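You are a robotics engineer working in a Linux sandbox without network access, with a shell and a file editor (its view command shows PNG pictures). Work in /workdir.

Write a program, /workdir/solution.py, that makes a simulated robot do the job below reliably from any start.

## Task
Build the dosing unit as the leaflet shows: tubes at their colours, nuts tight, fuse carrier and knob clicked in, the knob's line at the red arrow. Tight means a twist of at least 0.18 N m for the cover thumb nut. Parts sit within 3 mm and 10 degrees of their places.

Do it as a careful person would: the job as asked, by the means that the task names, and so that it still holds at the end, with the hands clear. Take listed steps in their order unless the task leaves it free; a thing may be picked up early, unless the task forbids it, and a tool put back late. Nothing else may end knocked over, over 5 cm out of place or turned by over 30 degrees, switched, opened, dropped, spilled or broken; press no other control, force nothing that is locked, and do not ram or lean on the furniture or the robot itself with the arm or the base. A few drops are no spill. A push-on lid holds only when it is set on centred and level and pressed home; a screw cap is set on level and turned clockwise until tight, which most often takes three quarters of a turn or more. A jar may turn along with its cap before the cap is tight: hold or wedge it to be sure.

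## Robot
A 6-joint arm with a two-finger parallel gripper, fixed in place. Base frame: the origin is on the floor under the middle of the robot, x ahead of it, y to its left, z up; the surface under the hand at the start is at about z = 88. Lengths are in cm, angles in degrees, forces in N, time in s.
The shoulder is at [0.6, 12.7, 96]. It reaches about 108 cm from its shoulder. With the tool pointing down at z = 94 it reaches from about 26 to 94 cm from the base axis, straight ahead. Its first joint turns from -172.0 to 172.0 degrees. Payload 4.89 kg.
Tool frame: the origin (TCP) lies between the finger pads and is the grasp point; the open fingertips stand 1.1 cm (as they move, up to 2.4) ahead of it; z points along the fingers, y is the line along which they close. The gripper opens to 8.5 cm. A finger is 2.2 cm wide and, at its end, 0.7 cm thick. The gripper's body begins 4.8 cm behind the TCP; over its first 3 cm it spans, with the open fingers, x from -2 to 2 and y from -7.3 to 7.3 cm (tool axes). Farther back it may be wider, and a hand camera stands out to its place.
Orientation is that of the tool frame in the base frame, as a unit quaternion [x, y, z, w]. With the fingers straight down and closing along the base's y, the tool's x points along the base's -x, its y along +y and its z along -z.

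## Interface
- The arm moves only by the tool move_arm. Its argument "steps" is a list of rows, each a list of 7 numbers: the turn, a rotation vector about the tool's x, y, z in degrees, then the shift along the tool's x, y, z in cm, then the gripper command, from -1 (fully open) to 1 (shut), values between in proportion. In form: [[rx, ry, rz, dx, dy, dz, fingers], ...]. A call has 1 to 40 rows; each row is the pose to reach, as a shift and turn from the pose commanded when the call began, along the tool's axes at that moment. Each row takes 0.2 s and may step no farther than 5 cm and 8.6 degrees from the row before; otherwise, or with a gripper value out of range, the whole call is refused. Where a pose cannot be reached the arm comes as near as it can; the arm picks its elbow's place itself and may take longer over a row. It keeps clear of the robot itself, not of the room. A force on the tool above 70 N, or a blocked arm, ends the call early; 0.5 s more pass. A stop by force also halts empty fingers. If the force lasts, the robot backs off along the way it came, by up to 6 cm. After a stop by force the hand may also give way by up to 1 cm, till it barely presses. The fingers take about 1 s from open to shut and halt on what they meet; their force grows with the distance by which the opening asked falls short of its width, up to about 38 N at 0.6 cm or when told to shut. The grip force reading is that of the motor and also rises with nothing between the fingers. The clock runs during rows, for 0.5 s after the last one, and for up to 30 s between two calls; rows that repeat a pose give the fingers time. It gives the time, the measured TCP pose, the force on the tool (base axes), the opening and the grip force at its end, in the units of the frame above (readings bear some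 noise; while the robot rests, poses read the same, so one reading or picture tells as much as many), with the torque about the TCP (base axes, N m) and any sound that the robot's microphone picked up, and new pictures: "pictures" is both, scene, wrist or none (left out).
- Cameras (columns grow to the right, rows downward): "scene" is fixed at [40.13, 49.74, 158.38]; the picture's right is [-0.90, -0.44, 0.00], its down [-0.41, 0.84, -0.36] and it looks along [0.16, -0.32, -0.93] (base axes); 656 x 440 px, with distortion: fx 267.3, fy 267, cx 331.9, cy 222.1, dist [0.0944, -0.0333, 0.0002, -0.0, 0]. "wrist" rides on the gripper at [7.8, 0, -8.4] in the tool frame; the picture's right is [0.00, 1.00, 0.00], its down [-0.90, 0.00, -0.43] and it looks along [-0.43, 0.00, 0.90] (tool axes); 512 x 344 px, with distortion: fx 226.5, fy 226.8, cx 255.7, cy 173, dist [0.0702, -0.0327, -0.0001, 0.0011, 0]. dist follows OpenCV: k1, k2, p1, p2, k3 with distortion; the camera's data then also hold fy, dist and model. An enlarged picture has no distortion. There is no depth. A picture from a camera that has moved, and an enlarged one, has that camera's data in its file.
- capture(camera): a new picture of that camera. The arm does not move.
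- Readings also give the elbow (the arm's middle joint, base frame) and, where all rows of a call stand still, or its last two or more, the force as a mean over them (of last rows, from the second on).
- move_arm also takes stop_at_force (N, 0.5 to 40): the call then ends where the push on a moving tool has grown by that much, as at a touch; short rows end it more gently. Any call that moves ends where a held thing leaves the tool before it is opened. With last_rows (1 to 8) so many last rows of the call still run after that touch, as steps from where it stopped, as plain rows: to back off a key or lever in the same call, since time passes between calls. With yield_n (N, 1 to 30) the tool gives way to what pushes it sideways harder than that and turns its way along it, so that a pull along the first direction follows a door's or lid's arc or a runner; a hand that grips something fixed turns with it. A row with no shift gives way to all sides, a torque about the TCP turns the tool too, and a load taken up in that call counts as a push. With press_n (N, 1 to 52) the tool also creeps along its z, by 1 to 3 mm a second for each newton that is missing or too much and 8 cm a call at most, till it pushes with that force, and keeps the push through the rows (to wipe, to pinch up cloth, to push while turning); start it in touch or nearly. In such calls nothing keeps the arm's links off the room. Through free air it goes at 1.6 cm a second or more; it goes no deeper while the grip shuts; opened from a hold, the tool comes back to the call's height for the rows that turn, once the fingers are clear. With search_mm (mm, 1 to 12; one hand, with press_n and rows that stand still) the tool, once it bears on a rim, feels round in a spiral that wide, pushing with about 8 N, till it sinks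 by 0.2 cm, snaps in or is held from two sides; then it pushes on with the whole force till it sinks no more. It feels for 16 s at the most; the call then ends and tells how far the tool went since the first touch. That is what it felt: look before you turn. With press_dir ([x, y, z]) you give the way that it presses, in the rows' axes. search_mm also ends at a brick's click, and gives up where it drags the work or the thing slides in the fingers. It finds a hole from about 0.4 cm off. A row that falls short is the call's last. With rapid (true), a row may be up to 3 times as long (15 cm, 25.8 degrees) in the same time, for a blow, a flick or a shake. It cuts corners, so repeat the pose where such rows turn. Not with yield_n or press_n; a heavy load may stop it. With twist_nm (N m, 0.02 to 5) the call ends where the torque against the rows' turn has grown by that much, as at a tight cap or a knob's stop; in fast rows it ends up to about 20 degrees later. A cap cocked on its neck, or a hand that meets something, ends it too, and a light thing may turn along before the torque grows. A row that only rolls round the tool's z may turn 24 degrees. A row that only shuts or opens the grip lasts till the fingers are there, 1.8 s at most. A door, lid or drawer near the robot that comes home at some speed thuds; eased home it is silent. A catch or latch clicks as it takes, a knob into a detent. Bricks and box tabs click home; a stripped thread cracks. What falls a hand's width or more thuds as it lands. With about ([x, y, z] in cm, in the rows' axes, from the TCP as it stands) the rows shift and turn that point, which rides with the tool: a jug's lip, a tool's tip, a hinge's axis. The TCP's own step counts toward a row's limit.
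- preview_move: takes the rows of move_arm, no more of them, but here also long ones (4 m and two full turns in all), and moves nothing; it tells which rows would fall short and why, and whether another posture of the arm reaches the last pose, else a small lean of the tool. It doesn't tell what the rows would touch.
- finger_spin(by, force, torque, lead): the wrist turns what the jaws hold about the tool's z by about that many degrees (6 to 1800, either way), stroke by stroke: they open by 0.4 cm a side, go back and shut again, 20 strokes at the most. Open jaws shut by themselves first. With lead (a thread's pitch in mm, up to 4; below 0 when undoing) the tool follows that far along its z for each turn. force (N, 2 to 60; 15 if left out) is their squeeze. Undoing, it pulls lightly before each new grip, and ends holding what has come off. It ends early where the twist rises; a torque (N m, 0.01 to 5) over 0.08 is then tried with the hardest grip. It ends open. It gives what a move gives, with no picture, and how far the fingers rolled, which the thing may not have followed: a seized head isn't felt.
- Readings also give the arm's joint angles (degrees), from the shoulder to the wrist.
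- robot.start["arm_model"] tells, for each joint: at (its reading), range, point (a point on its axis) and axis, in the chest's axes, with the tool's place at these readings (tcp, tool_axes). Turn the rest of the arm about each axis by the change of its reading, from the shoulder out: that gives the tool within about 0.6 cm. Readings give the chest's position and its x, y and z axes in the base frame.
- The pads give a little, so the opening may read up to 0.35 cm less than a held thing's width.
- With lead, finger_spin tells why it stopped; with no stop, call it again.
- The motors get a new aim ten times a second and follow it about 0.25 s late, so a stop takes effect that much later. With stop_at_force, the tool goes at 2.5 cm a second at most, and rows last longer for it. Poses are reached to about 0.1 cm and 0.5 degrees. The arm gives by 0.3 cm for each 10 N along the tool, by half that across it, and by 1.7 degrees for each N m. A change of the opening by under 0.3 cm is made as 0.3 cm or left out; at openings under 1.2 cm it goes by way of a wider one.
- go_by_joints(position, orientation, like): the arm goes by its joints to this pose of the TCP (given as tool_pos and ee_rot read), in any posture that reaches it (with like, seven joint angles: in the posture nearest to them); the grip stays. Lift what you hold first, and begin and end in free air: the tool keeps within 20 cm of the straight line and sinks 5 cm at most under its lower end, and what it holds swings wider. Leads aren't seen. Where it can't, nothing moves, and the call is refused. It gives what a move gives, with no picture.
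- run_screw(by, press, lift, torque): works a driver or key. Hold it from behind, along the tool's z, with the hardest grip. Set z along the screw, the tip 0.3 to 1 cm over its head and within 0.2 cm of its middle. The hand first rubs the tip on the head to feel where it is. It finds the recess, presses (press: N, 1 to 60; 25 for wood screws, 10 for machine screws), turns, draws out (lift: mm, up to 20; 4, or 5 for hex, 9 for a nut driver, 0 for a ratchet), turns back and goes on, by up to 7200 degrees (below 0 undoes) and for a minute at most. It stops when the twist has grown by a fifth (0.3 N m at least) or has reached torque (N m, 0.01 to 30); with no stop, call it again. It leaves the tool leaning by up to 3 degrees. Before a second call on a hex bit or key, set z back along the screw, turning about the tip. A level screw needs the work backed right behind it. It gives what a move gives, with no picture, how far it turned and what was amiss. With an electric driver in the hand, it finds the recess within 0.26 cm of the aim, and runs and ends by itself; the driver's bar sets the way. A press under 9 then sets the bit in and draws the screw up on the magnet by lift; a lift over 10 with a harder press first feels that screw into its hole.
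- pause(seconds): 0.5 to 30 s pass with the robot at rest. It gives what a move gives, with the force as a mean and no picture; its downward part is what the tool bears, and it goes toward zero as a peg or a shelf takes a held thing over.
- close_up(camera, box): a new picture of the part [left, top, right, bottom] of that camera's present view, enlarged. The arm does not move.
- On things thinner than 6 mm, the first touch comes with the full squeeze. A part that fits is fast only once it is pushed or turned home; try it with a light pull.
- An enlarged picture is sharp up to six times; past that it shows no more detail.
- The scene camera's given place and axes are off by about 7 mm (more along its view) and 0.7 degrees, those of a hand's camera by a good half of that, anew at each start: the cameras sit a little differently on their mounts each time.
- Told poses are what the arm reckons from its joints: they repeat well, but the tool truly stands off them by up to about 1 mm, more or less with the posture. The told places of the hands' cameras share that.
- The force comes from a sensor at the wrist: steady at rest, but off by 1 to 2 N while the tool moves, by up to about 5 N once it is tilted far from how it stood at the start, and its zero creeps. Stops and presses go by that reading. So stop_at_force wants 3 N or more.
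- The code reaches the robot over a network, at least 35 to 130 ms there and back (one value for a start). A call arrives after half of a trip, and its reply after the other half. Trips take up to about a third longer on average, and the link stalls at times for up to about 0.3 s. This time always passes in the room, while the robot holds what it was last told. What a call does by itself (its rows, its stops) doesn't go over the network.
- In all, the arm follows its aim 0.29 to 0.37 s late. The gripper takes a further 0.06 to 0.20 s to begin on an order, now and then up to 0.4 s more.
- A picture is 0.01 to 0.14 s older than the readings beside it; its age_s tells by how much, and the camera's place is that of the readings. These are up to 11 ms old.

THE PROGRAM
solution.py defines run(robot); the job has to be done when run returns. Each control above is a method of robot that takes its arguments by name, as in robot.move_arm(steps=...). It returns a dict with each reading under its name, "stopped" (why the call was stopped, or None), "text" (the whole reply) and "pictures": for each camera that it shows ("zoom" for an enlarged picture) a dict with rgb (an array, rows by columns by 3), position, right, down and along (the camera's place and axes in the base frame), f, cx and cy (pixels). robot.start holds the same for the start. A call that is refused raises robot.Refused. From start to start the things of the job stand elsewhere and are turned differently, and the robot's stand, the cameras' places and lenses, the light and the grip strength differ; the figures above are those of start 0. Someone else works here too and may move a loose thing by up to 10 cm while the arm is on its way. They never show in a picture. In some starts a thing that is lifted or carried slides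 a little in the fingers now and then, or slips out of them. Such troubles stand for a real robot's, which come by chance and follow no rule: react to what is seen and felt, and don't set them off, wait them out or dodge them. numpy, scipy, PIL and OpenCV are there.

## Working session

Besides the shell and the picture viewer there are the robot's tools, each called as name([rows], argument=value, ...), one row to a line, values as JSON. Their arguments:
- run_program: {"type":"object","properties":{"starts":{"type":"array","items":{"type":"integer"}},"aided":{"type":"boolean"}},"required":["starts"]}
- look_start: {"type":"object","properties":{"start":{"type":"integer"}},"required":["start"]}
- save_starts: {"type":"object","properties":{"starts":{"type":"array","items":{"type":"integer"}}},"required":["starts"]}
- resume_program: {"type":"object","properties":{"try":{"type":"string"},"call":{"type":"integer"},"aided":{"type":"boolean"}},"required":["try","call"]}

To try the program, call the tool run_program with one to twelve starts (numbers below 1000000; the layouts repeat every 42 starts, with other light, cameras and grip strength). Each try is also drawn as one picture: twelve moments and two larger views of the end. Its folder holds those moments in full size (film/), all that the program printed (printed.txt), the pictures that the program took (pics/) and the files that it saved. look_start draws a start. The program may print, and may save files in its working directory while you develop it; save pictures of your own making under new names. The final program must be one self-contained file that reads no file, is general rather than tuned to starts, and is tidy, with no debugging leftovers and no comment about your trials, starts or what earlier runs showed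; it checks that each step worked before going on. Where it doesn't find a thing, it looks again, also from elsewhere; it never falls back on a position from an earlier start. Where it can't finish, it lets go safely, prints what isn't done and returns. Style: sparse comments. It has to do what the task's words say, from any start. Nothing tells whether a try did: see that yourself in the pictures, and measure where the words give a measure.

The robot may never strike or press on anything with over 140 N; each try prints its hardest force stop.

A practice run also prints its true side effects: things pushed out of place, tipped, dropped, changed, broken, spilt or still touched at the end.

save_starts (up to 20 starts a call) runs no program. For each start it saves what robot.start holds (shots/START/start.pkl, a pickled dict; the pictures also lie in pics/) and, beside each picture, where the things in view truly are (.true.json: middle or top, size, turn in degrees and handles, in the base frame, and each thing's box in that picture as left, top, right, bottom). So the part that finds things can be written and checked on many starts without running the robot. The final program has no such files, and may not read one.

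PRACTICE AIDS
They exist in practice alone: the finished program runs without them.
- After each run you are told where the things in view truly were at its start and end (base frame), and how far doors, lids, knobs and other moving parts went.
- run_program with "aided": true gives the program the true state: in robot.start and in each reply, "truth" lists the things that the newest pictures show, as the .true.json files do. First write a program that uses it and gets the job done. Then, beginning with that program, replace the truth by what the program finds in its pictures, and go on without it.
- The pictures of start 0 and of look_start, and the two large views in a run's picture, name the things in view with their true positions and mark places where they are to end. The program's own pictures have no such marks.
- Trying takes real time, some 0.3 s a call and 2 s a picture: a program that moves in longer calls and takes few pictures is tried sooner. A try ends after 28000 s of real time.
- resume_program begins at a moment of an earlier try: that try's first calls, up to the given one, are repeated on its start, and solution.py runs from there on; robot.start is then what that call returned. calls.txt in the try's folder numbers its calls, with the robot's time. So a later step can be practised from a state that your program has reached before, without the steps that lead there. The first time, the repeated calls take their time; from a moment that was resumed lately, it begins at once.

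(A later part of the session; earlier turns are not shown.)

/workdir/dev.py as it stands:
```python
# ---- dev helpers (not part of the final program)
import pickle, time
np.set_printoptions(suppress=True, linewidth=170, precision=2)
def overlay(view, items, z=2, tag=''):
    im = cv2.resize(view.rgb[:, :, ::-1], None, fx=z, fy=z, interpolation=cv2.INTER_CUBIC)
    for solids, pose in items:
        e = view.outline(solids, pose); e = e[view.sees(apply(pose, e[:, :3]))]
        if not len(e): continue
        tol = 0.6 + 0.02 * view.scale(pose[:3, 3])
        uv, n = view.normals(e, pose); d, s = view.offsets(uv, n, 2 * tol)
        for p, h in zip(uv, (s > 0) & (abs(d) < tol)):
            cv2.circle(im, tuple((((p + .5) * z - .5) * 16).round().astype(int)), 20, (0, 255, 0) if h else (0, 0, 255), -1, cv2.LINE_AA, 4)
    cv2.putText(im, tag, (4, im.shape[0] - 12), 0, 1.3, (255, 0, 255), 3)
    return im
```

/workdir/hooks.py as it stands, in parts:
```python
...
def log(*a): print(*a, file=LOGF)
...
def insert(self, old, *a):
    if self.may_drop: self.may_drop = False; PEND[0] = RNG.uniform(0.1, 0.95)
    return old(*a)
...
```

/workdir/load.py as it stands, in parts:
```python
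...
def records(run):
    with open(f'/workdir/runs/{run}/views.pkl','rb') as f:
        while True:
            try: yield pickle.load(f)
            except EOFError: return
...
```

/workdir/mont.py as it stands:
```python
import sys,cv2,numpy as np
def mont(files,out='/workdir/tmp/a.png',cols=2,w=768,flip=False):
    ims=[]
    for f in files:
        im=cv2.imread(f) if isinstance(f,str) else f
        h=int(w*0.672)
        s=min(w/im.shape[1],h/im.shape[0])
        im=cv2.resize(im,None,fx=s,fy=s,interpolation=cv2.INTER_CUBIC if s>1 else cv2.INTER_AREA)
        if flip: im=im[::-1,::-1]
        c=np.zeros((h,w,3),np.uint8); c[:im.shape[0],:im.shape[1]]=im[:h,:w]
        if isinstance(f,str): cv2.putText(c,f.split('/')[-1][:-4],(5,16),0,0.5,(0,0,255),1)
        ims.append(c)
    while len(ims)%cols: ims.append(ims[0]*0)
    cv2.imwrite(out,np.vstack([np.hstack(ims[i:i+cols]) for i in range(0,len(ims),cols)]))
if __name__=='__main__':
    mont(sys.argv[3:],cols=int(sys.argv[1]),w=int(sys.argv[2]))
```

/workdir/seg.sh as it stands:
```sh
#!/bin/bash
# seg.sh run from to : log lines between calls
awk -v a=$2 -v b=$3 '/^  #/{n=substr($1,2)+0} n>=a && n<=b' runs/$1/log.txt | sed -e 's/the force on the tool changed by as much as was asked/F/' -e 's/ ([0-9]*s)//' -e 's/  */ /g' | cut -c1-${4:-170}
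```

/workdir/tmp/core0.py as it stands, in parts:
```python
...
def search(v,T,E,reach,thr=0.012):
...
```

run_program(starts=[8,12,27,21], aided=true)

```text
start 8: the program ran to its end; ended at 1158 s after 286 calls; force stops 0; side effects: none; picture: runs/021_start8/film.png
truly, at the start (base frame, cm): pump rotor middle [51.9, 74.4, 90.2], turned -58.0 degrees; pump roller middle [39.8, 42.9, 88.8], turned -102.0 degrees; pump roller middle [61.4, 61.0, 90.0], turned 18.0 degrees; detergent tube cartridge middle [40.2, 84.2, 90.0], turned -135.0 degrees; pump cover middle [63.1, 17.0, 89.5], turned -155.0 degrees; pump rotor middle [59.6, 66.4, 90.2], turned 138.0 degrees; pump roller middle [49.2, 69.3, 90.0], turned -8.0 degrees; pump roller middle [53.0, 63.5, 90.0], turned -30.0 degrees; softener tube cartridge middle [21.5, 58.5, 88.8], turned 37.0 degrees; pump cover middle [83.9, 24.1, 90.0], turned -50.0 degrees; pump rotor middle [69.6, 48.2, 90.2], turned -42.0 degrees; pump roller middle [45.3, 78.1, 90.0], turned 9.0 degrees; pump roller middle [44.9, 70.5, 90.0], turned -55.0 degrees; bleach tube cartridge middle [32.5, 76.4, 90.0], turned -135.0 degrees; pump cover middle [91.8, 39.8, 89.9], turned 59.0 degrees; cover thumb nut middle [73.0, 36.6, 89.9], turned -45.0 degrees
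truly, at the end (base frame, cm): pump rotor middle [51.9, 74.4, 90.2], turned -58.0 degrees; pump roller middle [39.8, 42.9, 88.8], turned -102.0 degrees; pump roller middle [61.4, 61.0, 90.0], turned 18.0 degrees; detergent tube cartridge middle [40.2, 84.2, 90.0], turned -135.0 degrees; pump cover middle [54.6, 50.4, 97.4], turned -45.0 degrees; pump rotor middle [59.6, 66.4, 90.2], turned 138.0 degrees; pump roller middle [49.2, 69.3, 90.0], turned -8.0 degrees; pump roller middle [53.0, 63.5, 90.0], turned -30.0 degrees; softener tube cartridge middle [21.5, 58.5, 88.8], turned 37.0 degrees; pump cover middle [46.3, 58.7, 97.4], turned -45.0 degrees; pump rotor middle [69.6, 48.2, 90.2], turned -42.0 degrees; pump roller middle [45.3, 78.1, 90.0], turned 9.0 degrees; pump roller middle [44.9, 70.5, 90.0], turned -55.0 degrees; bleach tube cartridge middle [32.5, 76.4, 90.0], turned -135.0 degrees; pump cover middle [92.6, 40.5, 89.8], turned 63.0 degrees; cover thumb nut middle [73.0, 36.6, 89.9], turned -45.0 degrees
                                                                                                                                                                                                                                                                                                                                                                                                                                                                                                                                                                                                                                                                                                                                                                                                                                                                                                                                                                                                                                                                                                                                                                                                                                                                                                                                                                                                               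                                                                                                                                                                                                                                                                                                                                                                                                                                                                                                                                                                                                                                                                                                                                                                                                                                                                                                                                                                                                                                                                                                                                                                           DONE 3 17

start 12: the program ran to its end; ended at 3323 s after 1655 calls; force stops 0; side effects: none; picture: runs/021_start12/film.png
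truly, at the start (base frame, cm): pump rotor middle [61.6, -65.5, 90.2], turned -69.0 degrees; pump roller middle [57.0, -38.2, 90.0], turned 90.0 degrees; pump roller middle [64.7, -41.1, 90.0], turned 74.0 degrees; detergent tube cartridge middle [80.7, -43.8, 90.0], turned 135.0 degrees; pump cover middle [16.2, -71.5, 90.0], turned -179.0 degrees; pump rotor middle [56.6, -62.9, 90.2], turned 174.0 degrees; pump roller middle [62.6, -53.7, 90.0], turned 54.0 degrees; pump roller middle [70.4, -44.7, 90.0], turned 129.0 degrees; softener tube cartridge middle [65.1, -28.2, 90.0], turned 135.0 degrees; pump cover middle [25.6, -83.3, 90.0], turned -45.0 degrees; pump rotor middle [50.6, -72.1, 90.2], turned 51.0 degrees; pump roller middle [69.1, -52.8, 90.0], turned 140.0 degrees; pump roller middle [73.8, -50.6, 90.0], turned -26.0 degrees; bleach tube cartridge middle [72.9, -36.0, 90.0], turned 135.0 degrees; pump cover middle [36.2, -95.0, 90.0], turned -107.0 degrees; cover thumb nut middle [31.3, -77.1, 89.9], turned 100.0 degrees
truly, at the end (base frame, cm): pump rotor middle [46.3, -57.6, 95.1], turned -136.0 degrees; pump roller middle [45.1, -56.3, 95.3], turned 22.0 degrees; pump roller middle [47.6, -58.9, 95.3], turned 73.0 degrees; detergent tube cartridge middle [53.6, -48.2, 95.6], turned -135.0 degrees; pump cover middle [55.1, -49.7, 97.4], turned -136.0 degrees; pump rotor middle [37.9, -66.0, 95.1], turned 45.0 degrees; pump roller middle [39.2, -67.2, 95.3], turned 67.0 degrees; pump roller middle [55.9, -50.5, 95.3], turned 115.0 degrees; softener tube cartridge middle [45.2, -56.5, 95.6], turned -136.0 degrees; pump cover middle [46.8, -58.2, 97.4], turned -135.0 degrees; pump rotor middle [54.7, -49.2, 95.1], turned 45.0 degrees; pump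 roller middle [36.7, -64.7, 95.3], turned 125.0 degrees; pump roller middle [53.4, -48.0, 95.3], turned -44.0 degrees; bleach tube cartridge middle [36.9, -64.8, 95.6], turned -136.0 degrees; pump cover middle [38.5, -66.5, 97.4], turned -135.0 degrees; cover thumb nut middle [57.9, -52.5, 98.2], turned 128.0 degrees
                                                                                                                                                                                                                                                                                                                                                                                                                                                                                                                                                                                                                                                                                                                                                                                                                                                                                                                                                                                                                                                                                                                                                                                                                                                                                                                                                                                                                                                                                                                                                                                                                                                                                                                                                                                                                                                                                                                                                                                                                                                                                                                                                                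                                                                                                                                                                                                                                                                                                                                                                                                                         DONE 20 25

start 27: the program ran to its end; ended at 6232 s after 2296 calls; force stops 0; side effects: none; picture: runs/021_start27/film.png
truly, at the start (base frame, cm): pump rotor middle [89.0, 4.2, 90.2], turned -68.0 degrees; pump roller middle [58.9, -3.9, 88.8], turned 168.0 degrees; pump roller middle [69.5, 4.8, 90.0], turned -90.0 degrees; detergent tube cartridge middle [88.0, 16.1, 90.0], turned -180.0 degrees; pump cover middle [63.3, -49.8, 90.0], turned 71.0 degrees; pump rotor middle [88.5, -13.5, 90.2], turned 10.0 degrees; pump roller middle [81.7, -0.4, 90.0], turned 180.0 degrees; pump roller middle [90.4, -2.2, 90.0], turned 65.0 degrees; softener tube cartridge middle [56.9, 12.1, 88.8], turned -11.0 degrees; pump cover middle [80.3, -51.5, 90.0], turned -68.0 degrees; pump rotor middle [83.0, -23.7, 90.2], turned 93.0 degrees; pump roller middle [83.6, 2.9, 90.0], turned -15.0 degrees; pump roller middle [82.9, 8.2, 90.0], turned -126.0 degrees; bleach tube cartridge middle [77.0, 16.1, 90.0], turned -180.0 degrees; pump cover middle [93.7, -51.0, 89.8], turned -108.0 degrees; cover thumb nut middle [77.5, -40.8, 89.9], turned -90.0 degrees
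truly, at the end (base frame, cm): pump roller middle [75.3, -29.8, 95.3], turned 142.0 degrees; pump roller middle [75.3, -17.9, 95.3], turned -112.0 degrees; detergent tube cartridge middle [72.0, -6.3, 95.6], turned -90.0 degrees; pump cover middle [52.5, -44.0, 88.8], turned -105.0 degrees; pump rotor middle [73.5, -29.8, 95.1], turned 89.0 degrees; pump roller middle [71.8, -29.8, 95.3], turned 156.0 degrees; pump roller middle [75.3, -6.2, 95.3], turned 66.0 degrees; softener tube cartridge middle [72.0, -18.0, 95.6], turned -90.0 degrees; pump cover middle [74.3, -6.1, 97.4], turned -90.0 degrees; pump rotor middle [73.5, -6.2, 95.1], turned 89.0 degrees; pump roller middle [71.7, -18.0, 95.3], turned -47.0 degrees; pump roller middle [71.7, -6.1, 95.3], turned -139.0 degrees; bleach tube cartridge middle [72.0, -29.7, 95.6], turned -90.0 degrees; pump cover middle [74.3, -18.0, 97.4], turned -90.0 degrees; cover thumb nut middle [78.7, -46.1, 89.9], turned 154.0 degrees; cover thumb nut middle [78.1, -6.2, 98.2], turned -67.0 degrees
                                                                                                                                                                                                                                                                                                                                                                                                                                                                                                                                                                                                                                                                                                                                                                                                                                                                                                                                                                                                                                                                                                                                                                                                                                                                                                                                                                                             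                                                                                                                                                                                                                                                                                                                                                                                                                                                                                                                                                                                                                                                                                                                                                                                                                                                                                                                                                                                                                                                                                                                                                                                            DONE 20 39

start 21: the program ran to its end; ended at 1259 s after 593 calls; force stops 0; side effects: none; picture: runs/021_start21/film.png
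truly, at the start (base frame, cm): pump rotor middle [69.4, -38.6, 90.2], turned -59.0 degrees; pump roller middle [57.1, -31.5, 90.0], turned 132.0 degrees; pump roller middle [63.1, -35.1, 90.0], turned -135.0 degrees; detergent tube cartridge middle [84.2, -40.2, 90.0], turned 135.0 degrees; pump cover middle [11.4, -73.8, 89.7], turned 76.0 degrees; pump rotor middle [62.7, -62.7, 90.2], turned 180.0 degrees; pump roller middle [70.1, -48.5, 90.0], turned 56.0 degrees; pump roller middle [60.7, -56.0, 90.0], turned -50.0 degrees; softener tube cartridge middle [68.7, -24.7, 90.0], turned 135.0 degrees; pump cover middle [29.1, -79.8, 90.0], turned -45.0 degrees; pump rotor middle [54.7, -61.7, 90.2], turned 113.0 degrees; pump roller middle [75.9, -47.7, 90.0], turned -81.0 degrees; pump roller middle [88.5, -32.9, 88.8], turned -139.0 degrees; bleach tube cartridge middle [76.4, -32.5, 90.0], turned 135.0 degrees; pump cover middle [37.4, -89.6, 90.0], turned -12.0 degrees; cover thumb nut middle [38.0, -73.5, 89.9], turned -151.0 degrees
truly, at the end (base frame, cm): pump rotor middle [49.8, -54.1, 95.1], turned -136.0 degrees; pump roller middle [42.7, -63.7, 95.3], turned 67.0 degrees; pump roller middle [48.6, -52.8, 95.3], turned -159.0 degrees; detergent tube cartridge middle [57.1, -44.6, 95.6], turned -135.0 degrees; pump cover middle [50.3, -54.6, 97.4], turned -135.0 degrees; pump rotor middle [58.2, -45.7, 95.1], turned -134.0 degrees; pump roller middle [56.9, -44.5, 95.3], turned 55.0 degrees; pump roller middle [59.4, -46.9, 95.3], turned -45.0 degrees; softener tube cartridge middle [48.7, -53.0, 95.6], turned -135.0 degrees; pump cover middle [58.7, -46.2, 97.4], turned -135.0 degrees; pump rotor middle [41.5, -62.4, 95.1], turned 44.0 degrees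; pump roller middle [51.1, -55.3, 95.3], turned -93.0 degrees; pump roller middle [40.2, -61.1, 95.3], turned 138.0 degrees; bleach tube cartridge middle [40.4, -61.3, 95.6], turned -135.0 degrees; pump cover middle [35.0, -39.2, 88.8], turned 0.0 degrees; cover thumb nut middle [53.1, -57.3, 98.2], turned -132.0 degrees
                                                                                                                                                                                                                                                                                                                                                                                                                                                                                                                                                                                                                                                                                                                                                                                                                                                                                                                                                                                                                                                                                                                                                                                                                                                                                                                                                                                                                                                                                                                                                                                                                                                                                                                                                                                                                                                                                                                                                                                                                                                                                                                                                            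                                                                                                                                                                                                                                                                                                                                                                                                                             DONE 20 19
```

```bash
cd /workdir; cat > ev.py <<'EOF'
import sys,glob,re,ast
for f in sorted(glob.glob(f'runs/{sys.argv[1]}_*/log.txt')):
    l=open(f).read().strip().split('\n')[-1]
    m=re.search(r'\[.*\]',l); ev=ast.literal_eval(m.group(0)) if m else []; out=[]
    for e in ev:
        n,t=e.split(':',1)
        if out and out[-1][1]==t: out[-1][2]+=1
        else: out.append([n,t,1])
    print(f.split('/')[1],l[:m.start()] if m else l[:100],l[m.end():] if m else '','\n   ',' | '.join(f'{n}:{t}'+(f' x{c}' if c>1 else '') for n,t,c in out))
EOF
python3 ev.py 021
```

```text
021_start12 END DONE 20   real 6354 cpu 1991 
    120:roller: TESTDROP x3 | 316:yellow tube slid 0.4/-1 | 336:cover: TESTDROP | 418:nut: TESTDROP | 465:nut: there was no room to take it x2 | 684:nut: the arm was stopped on its way x7 | 715:nut: it is no longer there | 718:nut: the arm was stopped on its way | 777:nut: it is no longer there | 898:nut: there was no room to take it | 960:nut: it is no longer there x2 | 1128:nut: there was no room to take it x3 | 1610:STUCK the nut did not go on
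021_start21 END DONE 20   real 2372 cpu 423 
    239:blue tube: TESTDROP | 361:cover: TESTDROP | 402:cover: the arm was stopped on its way x15 | 458:STUCK the cover did not go on | 552:fuse: TESTDROP
021_start27 END DONE 20   real 11882 cpu 4105 
    97:rotor: it is no longer there | 157:roller: TESTDROP | 338:cover: TESTDROP | 391:cover: there was no room to take it | 403:cover: TESTDROP | 414:cover: there was no room to take it x6 | 599:cover: it is no longer there | 658:cover: there was no room to take it x6 | 986:STUCK the cover did not go on | 990:nut: it is no longer there | 1096:nut: there was no room to take it x2 | 1281:nut: it is no longer there | 1359:nut: there was no room to take it x3 | 1598:nut: it is no longer there x4 | 1865:nut: there was no room to take it x4 | 2087:nut: it is no longer there | 2137:nut: there was no room to take it | 2181:STUCK the nut did not go on | 2191:knob: TESTDROP | 2258:fuse: it is no longer there
021_start8 END DONE 3   real 2465 cpu 661 
    104:cover: there was no room to take it x16 | 281:STUCK the cover did not go on
```

```bash
cd /workdir && ./seg.sh 021_start8 99 116 | grep -v "^anyhow" | cut -c1-190; echo; ./seg.sh 021_start21 359 410 | grep -v "0\.[0-4][0-9]$" | cut -c1-190
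```

```text
 #100 t174 steps=20 [ 18.29 -37.05 7.78] y-0 l30 j-31 F[-1.2, 1.9, 0.2] M-0.15 w0.0 g30.4 
 #101 t177 steps=3 stop_a=10 [ 18.32 -36.98 2.77] y-0 l30 j-31 F[-1.1, 1.8, 0.4] M-0.13 w0.0 g30.6 
 #102 t181 steps=23 stop_a=3 [ 18.31 -37. -0.67] y-0 l30 j-31 F[-1.0, 1.2, 0.1] M-0.12 w0.0 g30.3 stopped in row 20: F
 #103 t183 steps=5 press_=5 press_=[0.49999999999999994, -0.0, 0.8660254037844387] [ 18.3 -36.99 -0.7 ] y-0 l30 j-31 F[-1.7, 1.2, 4.8] M-0.13 w0.0 g30.0 
 #104 t186 steps=13 stop_a=15 press_=5 press_=[0.49999999999999994, -0.0, 0.8660254037844387] [ 17.71 -34.57 -1.9 ] y-0 l30 j-30 F[-1.3, 0.8, 2.0] M-0.11 w0.0 g30.4 
MISHAP 104 there was no room to take it
 #105 t188 steps=3 [ 17.72 -34.53 -1.88] y0 l30 j-30 F[-2.3, 1.7, 2.5] M-0.08 w0.48 g0.5 
 #106 t189 steps=3 [ 17.69 -34.59 2. ] y-0 l30 j-30 F[-1.7, 1.3, -0.1] M-0.16 w0.55 g0.1 
 #107 t191 steps=8 [ 8.49 -31.25 11.95] y-0 l0 j-30 F[-0.2, -0.2, -0.6] M0.01 w8.51 g0.0 
glance 108 ['cover']
examine 109 cover [ 13.9 -48.8 -2.3] 0.00
examine 110 cover [ 20.9 -33.9 -5.7] [ 19.63 -33.15 -5.03] yaw-75.8 tilt12.3 0.63
plan 3.9 w1.2 [ 19.86 -33.83 -4.77] yaw14 lean18 tip [-2.3 0.62 0.92] -> [ 0. -11.8 2.6] yaw0.0 tilt0.0
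 #111 t223 steps=8 [ 19.21 -31.33 2.11] y14 l18 j-43 F[-0.6, -0.1, 0.6] M0.0 w6.23 g0.0 
examine 112 cover [ 19.9 -33.8 -4.8] [ 19.97 -34.54 -5.03] yaw104.0 tilt12.0 0.76
plan NONE [array([ 19.87, -33.86, -4.71])]
 #113 t251 steps=22 [ 19.66 -35.76 2.81] y105 l30 j-133 F[-1.3, 0.3, 0.6] M0.02 w0.0 g33.0 
 #114 t256 steps=23 stop_a=3 [ 19.63 -35.76 -0.77] y105 l30 j-133 F[-0.7, 0.6, 0.2] M-0.01 w0.0 g33.1 stopped in row 21: F
 #115 t258 steps=5 press_=5 press_=[-0.5000000000000001, -0.0, 0.8660254037844386] [ 19.62 -35.75 -0.77] y105 l30 j-133 F[-1.4, 0.3, 4.7] M0.02 w0.0 g32.9 
 #116 t261 steps=13 stop_a=15 press_=5 press_=[-0.5000000000000001, -0.0, 0.8660254037844386] [ 19.02 -33.57 -1.91] y105 l30 j-131 F[1.3, -1.4, 5.5] M-0.03 w0.0 g31.0 
MISHAP 116 there was no room to take it

 #359 t757 steps=3 [-18.9 -2.04 -3.06] y45 l2 j-70 F[0.2, -0.1, 0.9] M0.01 w1.21 g32.9 
 #360 t758 steps=3 [-18.85 -2.09 0.96] y45 l2 j-70 F[0.2, 0.0, -0.3] M0.0 w1.21 g32.9 
 #361 t762 steps=14 [-9.27 -0.88 8.91] y-33 l1 j12 F[0.0, 0.2, 0.4] M0.0 w2.68 g0.1 TEST left the tool
MISHAP 361 it left the fingers
 #362 t764 steps=3 [-9.28 -0.9 8.92] y-33 l1 j13 F[-0.3, 0.4, 1.0] M-0.01 w3.28 g0.1 
 #363 t765 steps=3 [-9.29 -0.89 12. ] y-33 l1 j13 F[0.2, -0.1, 0.3] M-0.03 w3.28 g0.0 
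 #364 t767 steps=8 [-9.26 -0.91 12. ] y-0 l0 j-20 F[0.5, 0.3, 0.5] M0.0 w8.51 g0.0 
glance 365 ['cover']
 #371 t805 steps=6 [-20.3 0.04 11.97] y-0 l0 j-24 F[0.6, 0.1, 0.2] M-0.01 w8.51 g0.0 
glance 372 ['cover']
examine 373 cover [-22.6 5. -5.7] [-23.05 4.26 -4.51] yaw94.3 tilt168.8 0.64
anyhow 373 cover [-23.05 4.26 -4.51] yaw94.2 tilt168.8 0.64
plan 3.0 w1.2 [-13.25 -41.12 -4.86] yaw-59 lean11 tip [-2.3 0. 0.5] -> [0. 0. 2.6] yaw0.0 tilt0.0
 #374 t822 steps=14 [-11.79 -40.27 2.18] y-59 l11 j6 F[0.5, -0.3, 0.0] M0.0 w6.25 g0.1 
examine 375 cover [-13.2 -41.1 -4.9] [-12.56 -40.7 -5.02] yaw-149.1 tilt10.5 0.64
anyhow 375 cover [-12.56 -40.7 -5.04] yaw-149.1 tilt10.2 0.68
plan 2.7 w1.2 [-13.2 -41.08 -4.85] yaw-59 lean10 tip [-2.3 0. 0.5] -> [0. 0. 2.6] yaw0.0 tilt0.0
 #376 t832 steps=4 stop_a=10 [-11.68 -40.19 2.19] y-59 l11 j6 F[-0.1, -0.4, 0.5] M0.0 w2.24 g0.1 
 #377 t834 steps=1 stop_a=8 [-11.04 -39.82 -1.7 ] y-59 l11 j6 F[0.2, 0.0, -0.4] M-0.02 w2.24 g0.1 
 #378 t835 steps=3 [-11.03 -39.81 -1.7 ] y-59 l11 j6 F[0.3, -0.1, -0.4] M-0.01 w1.21 g32.3 
 #379 t837 steps=3 [-11.05 -39.83 2.32] y-59 l11 j6 F[0.2, -1.1, -0.8] M0.02 w1.21 g33.3 
 #380 t843 steps=26 [-2.39 0.08 9.29] y90 l0 j-108 F[0.1, 0.1, 0.3] M-0.01 w1.21 g33.0 
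 #381 t844 steps=2 stop_a=10 [-2.39 0.07 7.7 ] y90 l0 j-108 F[-0.2, 0.4, 0.2] M0.01 w1.21 g32.7 
hold 382 cover [ 0.08 0.02 -0.03 0.06 0.24 0. ] 0.64
unit [ 0.03 -0.07 -0. ] 0.75
 #383 t846 steps=1 [-2.3 -0.03 7.73] y90 l0 j-108 F[0.0, 0.6, 0.3] M0.01 w1.21 g32.7 
 #384 t849 steps=10 stop_a=6 [-2.33 0.02 5.46] y90 l0 j-108 F[-0.1, -0.2, 1.2] M0.0 w1.21 g32.5 stopped in row 10: F
 #385 t850 steps=3 [-2.32 0.03 5.46] y90 l0 j-108 F[0.1, -0.1, 1.1] M0.02 w1.8 g0.2 
 #386 t852 steps=3 [-2.28 0.06 9.47] y90 l0 j-108 F[0.2, 0.2, 0.5] M-0.01 w1.8 g0.1 
 #387 t854 steps=1 [-2.26 0.05 9.47] y90 l0 j-108 F[-0.1, 0.7, 0.3] M-0.01 w8.51 g0.1 
unit [ 0.02 -0.07 -0.01] 0.65
seated 388 cover [-0.04 -0.06 -0.03 -1.03 0.35 -0.09] 0.76
===== cover [ 0. -11.8 2.6] call 388 real 1604 cpu 334
plan 39.7 w8.4 [-23.04 4.89 -4.94] yaw90 lean34 tip [-2.42 -0. 0.33] -> [-21.57 26.21 -1.33] yaw-20.0 tilt60.0
 #389 t860 steps=9 [-23.19 1.2 0.63] y90 l34 j-134 F[-0.8, -0.3, -1.1] M-0.04 w8.51 g0.1 
examine 390 cover [-23. 4.9 -4.9] [-23.01 4.39 -4.8 ] yaw89.3 tilt168.6 0.78
anyhow 390 cover [-23.01 4.39 -4.8 ] yaw89.3 tilt168.6 0.78
plan 39.6 w8.4 [-23.01 5.02 -5.23] yaw90 lean34 tip [-2.42 -0. 0.33] -> [-21.57 26.21 -1.33] yaw-20.0 tilt60.0
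 #391 t873 steps=4 stop_a=10 [-23. 1.34 0.28] y90 l34 j-133 F[0.1, -0.4, -0.9] M0.03 w8.51 g0.0 
 #392 t875 steps=1 stop_a=8 [-23.02 1.33 -3.71] y90 l34 j-133 F[-0.6, -0.2, -0.7] M-0.02 w8.51 g0.1 
 #393 t877 steps=3 [-23.03 1.31 -3.69] y90 l34 j-133 F[-0.7, 0.0, -0.4] M-0.03 w8.4 g32.6 
 #394 t878 steps=3 [-23.03 1.34 0.29] y90 l34 j-133 F[-0.7, -0.6, -1.2] M-0.03 w8.4 g32.1 
 #395 t884 steps=27 [-23.47 26.91 4.37] y160 l75 j-164 F[2.3, 1.3, -0.1] M-0.33 w8.4 g32.6 
 #396 t886 steps=2 stop_a=10 [-23.5 26.89 2.81] y160 l75 j-164 F[2.9, 1.3, 0.2] M-0.41 w8.4 g32.0 
hold 397 cover [-0.05 0.03 -0.04 0.13 -0.39 -0.08] 0.77
 #398 t887 steps=1 [-23.41 26.95 2.81] y160 l75 j-164 F[1.7, 1.2, -0.3] M-0.26 w8.4 g32.1 
 #399 t890 steps=7 stop_a=4 [-24.38 26.91 3.11] y160 l75 j-164 F[2.2, 1.4, 0.3] M-0.35 w8.4 g32.5 the forearm leant on something, up to 69 N | hardest press of base, trun
lowered 1.85
 #400 t891 steps=3 [-24.38 26.91 3.12] y160 l76 j-164 F[1.8, 1.3, 0.6] M-0.29 w8.51 g0.0 hardest press of base, trunk or arm so far: 64 N | stops so far: 1
 #401 t892 steps=3 [-24.43 26.86 7.11] y160 l76 j-164 F[2.2, 1.3, 0.1] M-0.33 w8.51 g0.0 hardest press of base, trunk or arm so far: 64 N | stops so far: 1
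 #402 t894 steps=35 [-24.11 26.81 7.57] y144 l68 j-137 F[2.4, 1.4, 0.4] M-0.31 w8.51 g0.1 out of reach, approached as far as the arm can: row 6 (row 6: the arm would meet
MISHAP 402 the arm was stopped on its way
glance 403 ['cover']
examine 404 cover [-24.1 26.8 -5.7] [-24.84 27.03 -5.85] yaw-22.8 tilt0.9 0.82
anyhow 404 cover [-24.84 27.03 -5.85] yaw-22.8 tilt0.9 0.82
plan 1.1 w1.2 [-24.19 26.76 -5.56] yaw67 lean1 tip [-2.3 0. 0.5] -> [ 0. -11.8 2.6] yaw0.0 tilt0.0
 #405 t906 steps=23 [-24.1 26.8 7.57] y144 l68 j-137 F[2.1, 1.5, 0.6] M-0.28 w6.25 g0.1 out of reach, approached as far as the arm can: row 3 (row 3: the arm would meet t
MISHAP 405 the arm was stopped on its way
 #406 t908 steps=3 [-24.1 26.8 7.57] y144 l68 j-137 F[2.0, 1.3, 0.7] M-0.26 w6.84 g0.2 hardest press of base, trunk or arm so far: 64 N | stops so far: 1
 #407 t909 steps=3 [-24.09 26.79 11.59] y144 l68 j-137 F[2.0, 1.7, 1.1] M-0.27 w6.84 g0.0 hardest press of base, trunk or arm so far: 64 N | stops so far: 1
plan 1.4 w1.2 [-24.19 26.76 -5.56] yaw-113 lean1 tip [-2.3 -0. 0.5] -> [ 0. -11.8 2.6] yaw0.0 tilt0.0
 #408 t911 steps=35 [-24.08 26.78 11.6 ] y143 l68 j-134 F[2.2, 1.5, 0.8] M-0.29 w6.25 g0.0 out of reach, approached as far as the arm can: row 3 (row 3: the arm would mee
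MISHAP 408 the arm was stopped on its way
 #409 t912 steps=3 [-24.09 26.77 11.6 ] y143 l68 j-134 F[2.4, 1.9, 0.6] M-0.33 w6.84 g0.0 hardest press of base, trunk or arm so far: 64 N | stops so far: 1
 #410 t913 steps=1 [-24.1 26.8 11.92] y143 l68 j-134 F[2.1, 2.1, 0.3] M-0.29 w6.84 g0.0 hardest press of base, trunk or arm so far: 64 N | stops so far: 1
plan 5.3 w1.2 [-24.19 26.76 -5.56] yaw67 lean1 tip [-2.3 0. 0.35] -> [ 0. -11.8 2.6] yaw0.0 tilt0.0
```

```bash
cd /workdir && grep -E "^  #(399|402|405) " runs/021_start21/log.txt | cut -c1-520; grep study runs/021_start21/log.txt; sed -n 395,403p runs/021_start21/calls.txt | cut -c1-200; ./seg.sh 021_start27 336 420 | grep -v "0\.[0-4][0-9]$" | grep -E "^(exam|anyh|plan|MISH)|TEST" | cut -c1-150
```

```text
  #399 (4s) t890 steps=7 stop_a=4 [-24.38  26.91   3.11] y160 l75 j-164 F[2.2, 1.4, 0.3] M-0.35 w8.4 g32.5 the forearm leant on something, up to 69 N | hardest press of base, trunk or arm so far: 64 N | stops so far: 1 | stopped in row 6: the arm was blocked (forearm on something outside)
  #402 (2s) t894 steps=35 [-24.11  26.81   7.57] y144 l68 j-137 F[2.4, 1.4, 0.4] M-0.31 w8.51 g0.1 out of reach, approached as far as the arm can: row 6 (row 6: the arm would meet the robot's body; short by 0.2 cm and 5.0 degrees) | hardest press of base, trunk or arm so far: 64 N | stops so far: 1
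  #405 (9s) t906 steps=23 [-24.1   26.8    7.57] y144 l68 j-137 F[2.1, 1.5, 0.6] M-0.28 w6.25 g0.1 out of reach, approached as far as the arm can: row 3 (row 3: the arm would meet the robot's body; short by 0.4 cm and 5.0 degrees) | hardest press of base, trunk or arm so far: 64 N | stops so far: 1
study (('blue', 'pink', 'yellow'), np.float64(-1.877985534098766e-15)) [ 49.82 -54.07  94.07  -0.    -0.   -44.99]
395 884.0 s move_arm
396 885.5 s move_arm
397 885.6 s close_up
398 887.0 s move_arm
399 889.5 s move_arm
400 890.7 s move_arm
401 892.0 s move_arm
402 893.9 s move_arm
403 893.9 s close_up
 #338 t612 steps=10 [ -5.79 -18.69 9.06] y20 l0 j-61 F[0.2, 0.2, -0.4] M0.02 w2.67 g0.1 TEST left the tool
MISHAP 338 it left the fingers
anyhow 343 cover [ -7.03 -23.65 -3.34] yaw-161.5 tilt162.0 0.88
plan 1.5 w1.2 [ 6.69 -33.51 -4.51] yaw-68 lean10 tip [-2.3 -0.1 0.66] -> [ 0. 11.8 2.6] yaw0.0 tilt0.0
examine 345 cover [ 6.7 -33.5 -4.5] [ 6.1 -33.72 -4.82] yaw21.5 tilt0.2 0.80
plan 1.2 w1.2 [ 6.75 -33.46 -4.52] yaw-69 lean10 tip [-2.3 -0.1 0.66] -> [ 0. 11.8 2.6] yaw0.0 tilt0.0
plan 11.7 w3 [ 20.46 -33.41 -4.99] yaw162 lean36 tip [-1.63 -0. 1.09] -> [-21.61 -11.65 -6. ] yaw-30.0 tilt0.0
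examine 360 cover [ 20.5 -33.4 -5. ] [ 19.44 -32.75 -4.89] yaw-18.3 tilt7.9 0.75
plan 10.6 w3 [ 20.14 -32.96 -4.68] yaw162 lean23 tip [-2.1 -0. 0.85] -> [-21.61 -11.65 -6. ] yaw-30.0 tilt0.0
plan 0.5 w1.2 [-21. -12. -5.7] yaw-120 lean0 tip [-2.3 -0. 0.5] -> [0. 0. 2.6] yaw0.0 tilt0.0
examine 373 cover [-21. -12. -5.7] [-21.75 -11.54 -5.97] yaw-29.5 tilt0.5 0.75
anyhow 373 cover [-21.75 -11.54 -5.96] yaw-29.5 tilt0.6 0.74
plan 0.3 w1.2 [-21.14 -11.89 -5.67] yaw-120 lean0 tip [-2.3 -0. 0.5] -> [0. 0. 2.6] yaw0.0 tilt0.0
plan NONE [array([ -6.72, -24.29, -3.62])]
MISHAP 391 there was no room to take it
examine 396 cover [ -8.7 -25. -4.5] [ -8.53 -25.66 -4.88] yaw109.2 tilt0.5 0.85
anyhow 396 cover [ -8.53 -25.66 -4.88] yaw109.2 tilt0.5 0.85
plan 0.5 w1.2 [ -8.76 -25. -4.59] yaw19 lean0 tip [-2.3 -0. 0.5] -> [ 0. -11.8 2.6] yaw0.0 tilt0.0
examine 398 cover [ -8.8 -25. -4.6] [ -8.54 -25.67 -4.84] yaw109.3 tilt0.1 0.75
anyhow 398 cover [ -8.54 -25.67 -4.84] yaw109.3 tilt0.1 0.75
plan 0.4 w1.2 [ -8.77 -25. -4.55] yaw19 lean0 tip [-2.3 -0. 0.5] -> [ 0. -11.8 2.6] yaw0.0 tilt0.0
 #403 t811 steps=18 [ -2.3 -11.82 9.07] y-90 l0 j55 F[-0.3, -0.2, 0.1] M0.04 w2.67 g0.1 TEST left the tool
MISHAP 403 it left the fingers
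examine 410 cover [ 0.6 -14.3 0.3] [ -1.83 -14.48 2.17] yaw155.5 tilt177.6 0.63
plan NONE [array([ -1.15, -14.28, 1.9 ])]
MISHAP 414 there was no room to take it
examine 419 cover [ -1.2 -12.2 2.3] [ -0.03 -11.82 1.79] yaw-164.4 tilt176.2 0.66
plan NONE [array([ -0.01, -12.51, 1.48])]
MISHAP 419 there was no room to take it
```

```bash
cd /workdir && ls runs/021_start27 | grep -E "o04[01]" | tr '\n' ' '; python3 mont.py 3 600 runs/021_start27/o0343_any.jpg runs/021_start27/o0407_gl.jpg runs/021_start27/o0410_ex_cover.jpg runs/021_start27/o0410_any.jpg runs/021_start27/o0418_gl.jpg runs/021_start27/o0419_ex_cover.jpg;  ./seg.sh 021_start27 402 419 | cut -c1-150
```

```text
o0407_gl.jpg o0408_ex_cover.jpg o0409_ex_cover.jpg o0410_ex_cover.jpg o0418_gl.jpg o0419_ex_cover.jpg  #402 t806 steps=3 [ -7.78 -27.85 2.04] y19 l0 j-67 F[0.5, -0.3, -0.7] M0.01 w1.19 g31.5 
 #403 t811 steps=18 [ -2.3 -11.82 9.07] y-90 l0 j55 F[-0.3, -0.2, 0.1] M0.04 w2.67 g0.1 TEST left the tool
MISHAP 403 it left the fingers
 #404 t812 steps=3 [ -2.3 -11.82 9.07] y-90 l0 j55 F[-0.1, -0.1, -0.2] M0.03 w3.28 g0.1 
 #405 t813 steps=2 [ -2.31 -11.82 11.96] y-90 l0 j55 F[0.3, -0.2, 0.0] M0.01 w3.28 g0.1 
 #406 t817 steps=16 [ -2.32 -11.8 11.93] y-0 l0 j-35 F[0.2, 0.0, 0.0] M0.03 w8.47 g0.1 
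glance 407 ['cover']
examine 408 cover [ -7.4 -22.8 -4.5] [ -7.86 -22.3 -3.43] yaw0.5 tilt173.5 0.39
anyhow 408 cover [ -7.64 -22.26 -3.27] yaw-87.9 tilt21.0 0.36
examine 409 cover [15.7 20.1 -4.5] [14.81 19.75 -3.06] yaw174.1 tilt179.3 0.46
anyhow 409 cover 0.00
examine 410 cover [ 0.6 -14.3 0.3] [ -1.83 -14.48 2.17] yaw155.5 tilt177.6 0.63
anyhow 410 cover [ 0.33 -13.71 2.5 ] yaw167.9 tilt83.1 0.26
plan NONE [array([ -1.15, -14.28, 1.9 ])]
 #411 t869 steps=6 [ 0.61 -14.51 8.79] y15 l0 j-51 F[0.4, 0.0, -0.1] M0.04 w0.0 g25.8 
 #412 t873 steps=24 stop_a=3 [ 0.61 -14.46 5.55] y15 l0 j-50 F[0.8, -0.2, 1.3] M0.01 w0.0 g25.4 stopped in row 19: F
 #413 t875 steps=5 press_=5 press_=[1.2246467991473532e-16, -0.0, 1.0] [ 0.61 -14.46 5.52] y15 l0 j-50 F[0.1, 0.3, 6.2] M0.02 w0.0 g25.9 
 #414 t878 steps=13 stop_a=15 press_=5 press_=[1.2246467991473532e-16, -0.0, 1.0] [ -1.1 -16.28 5.3 ] y15 l0 j-52 F[1.6, 0.8, 3.9] M0.02 w0.0 g25.7 
MISHAP 414 there was no room to take it
 #415 t880 steps=3 [ -1.11 -16.3 5.39] y15 l0 j-52 F[0.3, -0.2, 2.5] M0.03 w0.61 g0.1 
 #416 t882 steps=3 [ -1.08 -16.27 9.05] y15 l0 j-52 F[0.7, 0.0, -0.8] M0.01 w0.61 g0.0 
 #417 t885 steps=5 [ -1.15 -14.34 11.96] y0 l0 j-37 F[0.2, 0.4, 0.1] M0.02 w8.53 g0.0 
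glance 418 ['cover']
examine 419 cover [ -1.2 -12.2 2.3] [ -0.03 -11.82 1.79] yaw-164.4 tilt176.2 0.66
anyhow 419 cover [ -1.59 -10.33 3.03] yaw-153.8 tilt119.2 0.36
plan NONE [array([ -0.01, -12.51, 1.48])]
MISHAP 419 there was no room to take it[ WARN:0@0.028] global loadsave.cpp:275 findDecoder imread_('runs/021_start27/o0410_any.jpg'): can't open/read file: check file path/integrity
Traceback (most recent call last):
  File "/workdir/mont.py", line 16, in <module>
    mont(sys.argv[3:],cols=int(sys.argv[1]),w=int(sys.argv[2]))
    ~~~~^^^^^^^^^^^^^^^^^^^^^^^^^^^^^^^^^^^^^^^^^^^^^^^^^^^^^^^
  File "/workdir/mont.py", line 7, in mont
    s=min(w/im.shape[1],h/im.shape[0])
            ^^^^^^^^
AttributeError: 'NoneType' object has no attribute 'shape'
```

View /workdir/tmp/a.png

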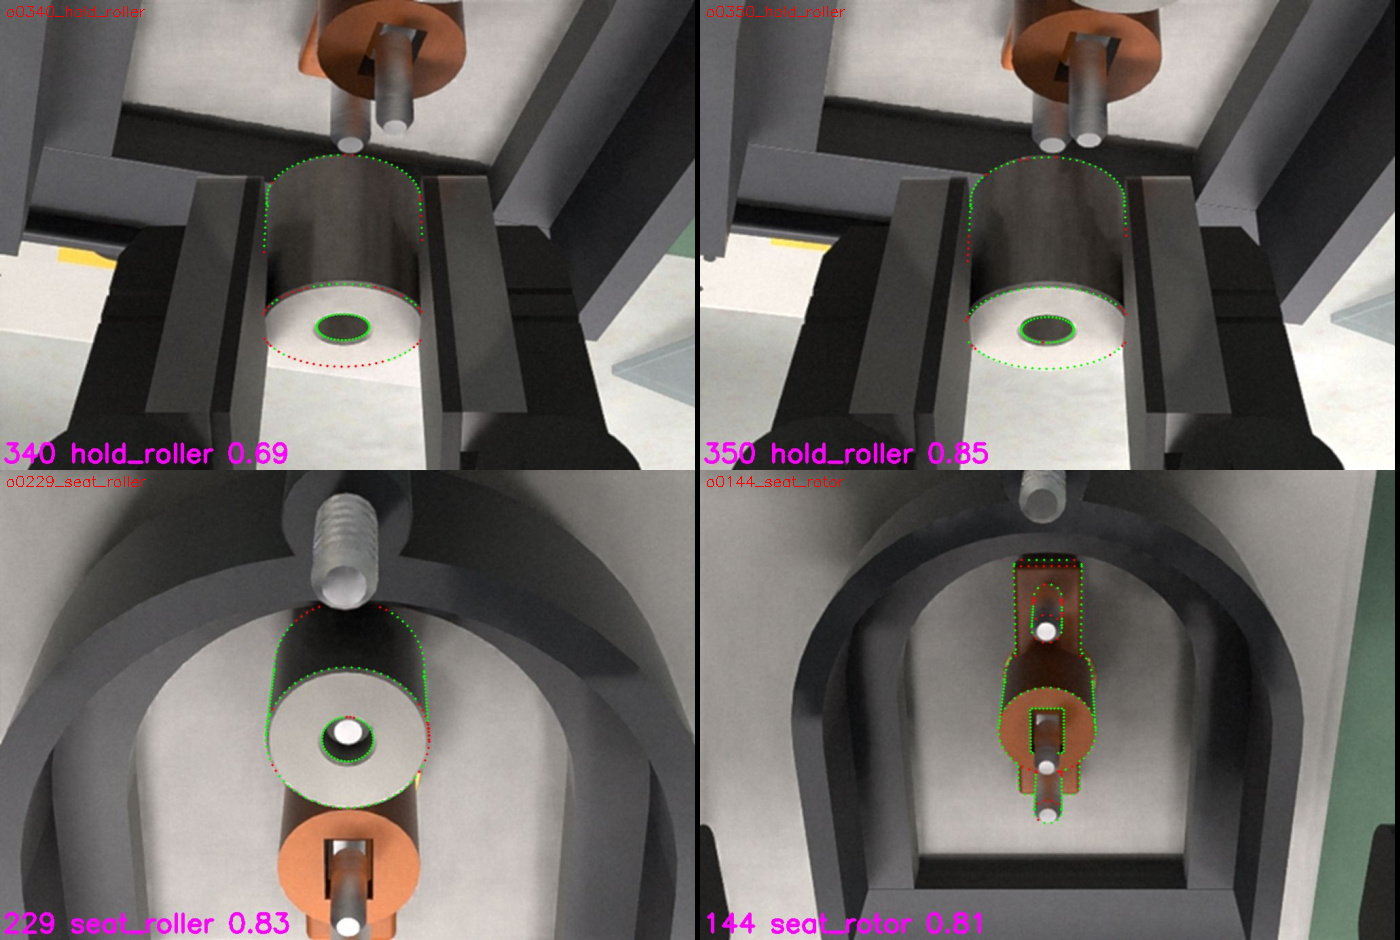

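```bash
cd /workdir && sed -n 1,16p mont.py; python3 - <<'EOF'
import sys; sys.path.insert(0,'.')
s=open('mont.py').read()
s=s.replace("mont(sys.argv[3:],","mont([f for f in sys.argv[3:] if __import__('os').path.exists(f)],")
open('mont.py','w').write(s)
EOF
python3 mont.py 3 560 runs/021_start27/o0343_any.jpg runs/021_start27/o0396_ex_cover.jpg runs/021_start27/o0407_gl.jpg runs/021_start27/o0410_ex_cover.jpg runs/021_start27/o0418_gl.jpg runs/021_start27/o0419_ex_cover.jpg
```

```text
import sys,cv2,numpy as np
def mont(files,out='/workdir/tmp/a.png',cols=2,w=768,flip=False):
    ims=[]
    for f in files:
        im=cv2.imread(f) if isinstance(f,str) else f
        h=int(w*0.672)
        s=min(w/im.shape[1],h/im.shape[0])
        im=cv2.resize(im,None,fx=s,fy=s,interpolation=cv2.INTER_CUBIC if s>1 else cv2.INTER_AREA)
        if flip: im=im[::-1,::-1]
        c=np.zeros((h,w,3),np.uint8); c[:im.shape[0],:im.shape[1]]=im[:h,:w]
        if isinstance(f,str): cv2.putText(c,f.split('/')[-1][:-4],(5,16),0,0.5,(0,0,255),1)
        ims.append(c)
    while len(ims)%cols: ims.append(ims[0]*0)
    cv2.imwrite(out,np.vstack([np.hstack(ims[i:i+cols]) for i in range(0,len(ims),cols)]))
if __name__=='__main__':
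    mont(sys.argv[3:],cols=int(sys.argv[1]),w=int(sys.argv[2]))
```

View /workdir/tmp/a.png

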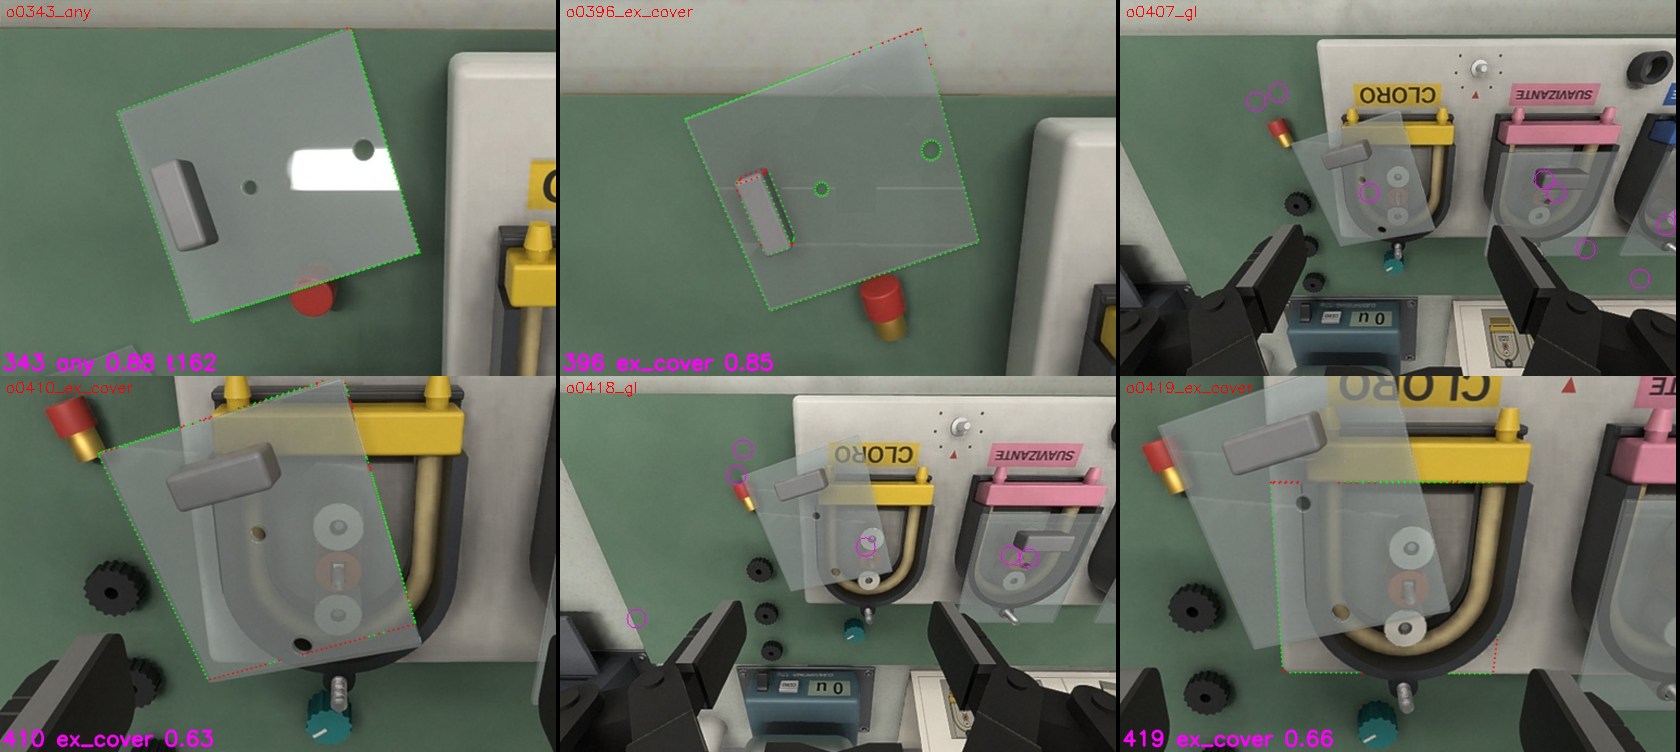

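```bash
cd /workdir && export OMP_NUM_THREADS=1 OPENBLAS_NUM_THREADS=1; cat > tmp/grab.py <<'EOF'
exec(open('/workdir/load.py').read())
import os
D=pickle.load(open('tmp/cases.pkl','rb')) if os.path.exists('tmp/cases.pkl') else {}
for a in sys.argv[1:]:
    run,ns=a.split(':'); ns=[int(n) for n in ns.split(',')]
    for r in records(run):
        if r['tag'].startswith('ex_') and r['n'] in ns: D[run,r['n']]=r
        if r['n']>max(ns): break
pickle.dump(D,open('tmp/cases.pkl','wb')); print(len(D))
EOF
./seg.sh 021_start12 336 365 | grep -v "0\.[0-4][0-9]$" | grep -E "^(exam|anyh|plan|MISH)|TEST" | cut -c1-150 | head; python3 tmp/grab.py 021_start27:343,396,408,409,410,419 021_start21:373,390,404,375 021_start8:110,112; python3 mont.py 3 560 runs/021_start21/o0373_ex_cover.jpg runs/021_start21/o0390_ex_cover.jpg runs/021_start21/o0397_hold_cover.jpg runs/021_start8/o0110_ex_cover.jpg runs/021_start8/o0112_ex_cover.jpg runs/021_start21/o0375_ex_cover.jpg
```

```text
 #336 t634 steps=11 [-5.45 0.77 8.91] y78 l0 j-100 F[0.5, -1.0, 0.0] M0.02 w2.67 g0.0 TEST left the tool
MISHAP 336 it left the fingers
examine 348 cover [-18.1 -14.1 -5.7] [-18.24 -13.42 -5.87] yaw-75.4 tilt0.7 0.85
anyhow 348 cover [-18.24 -13.42 -5.87] yaw-75.4 tilt0.7 0.85
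plan 0.5 w1.2 [-18.06 -14.1 -5.58] yaw15 lean1 tip [-2.3 0. 0.5] -> [ 0. 11.8 2.6] yaw0.0 tilt0.0
examine 350 cover [-18.1 -14.1 -5.6] [-18.08 -13.52 -6.11] yaw-75.7 tilt1.0 0.72
anyhow 350 cover [-18.08 -13.52 -6.11] yaw-75.8 tilt1.0 0.73
plan 0.3 w1.2 [-17.9 -14.2 -5.81] yaw14 lean1 tip [-2.3 0. 0.5] -> [ 0. 11.8 2.6] yaw0.0 tilt0.0
plan 0.8 w1.2 [ 3.66 -32.82 -4.71] yaw0 lean0 tip [-2.3 -0. 0.5] -> [0. 0. 2.6] yaw0.0 tilt0.0
examine 366 cover [ 3.7 -32.8 -4.7] [ 3.54 -33.52 -4.82] yaw89.9 tilt0.2 0.74
12
```

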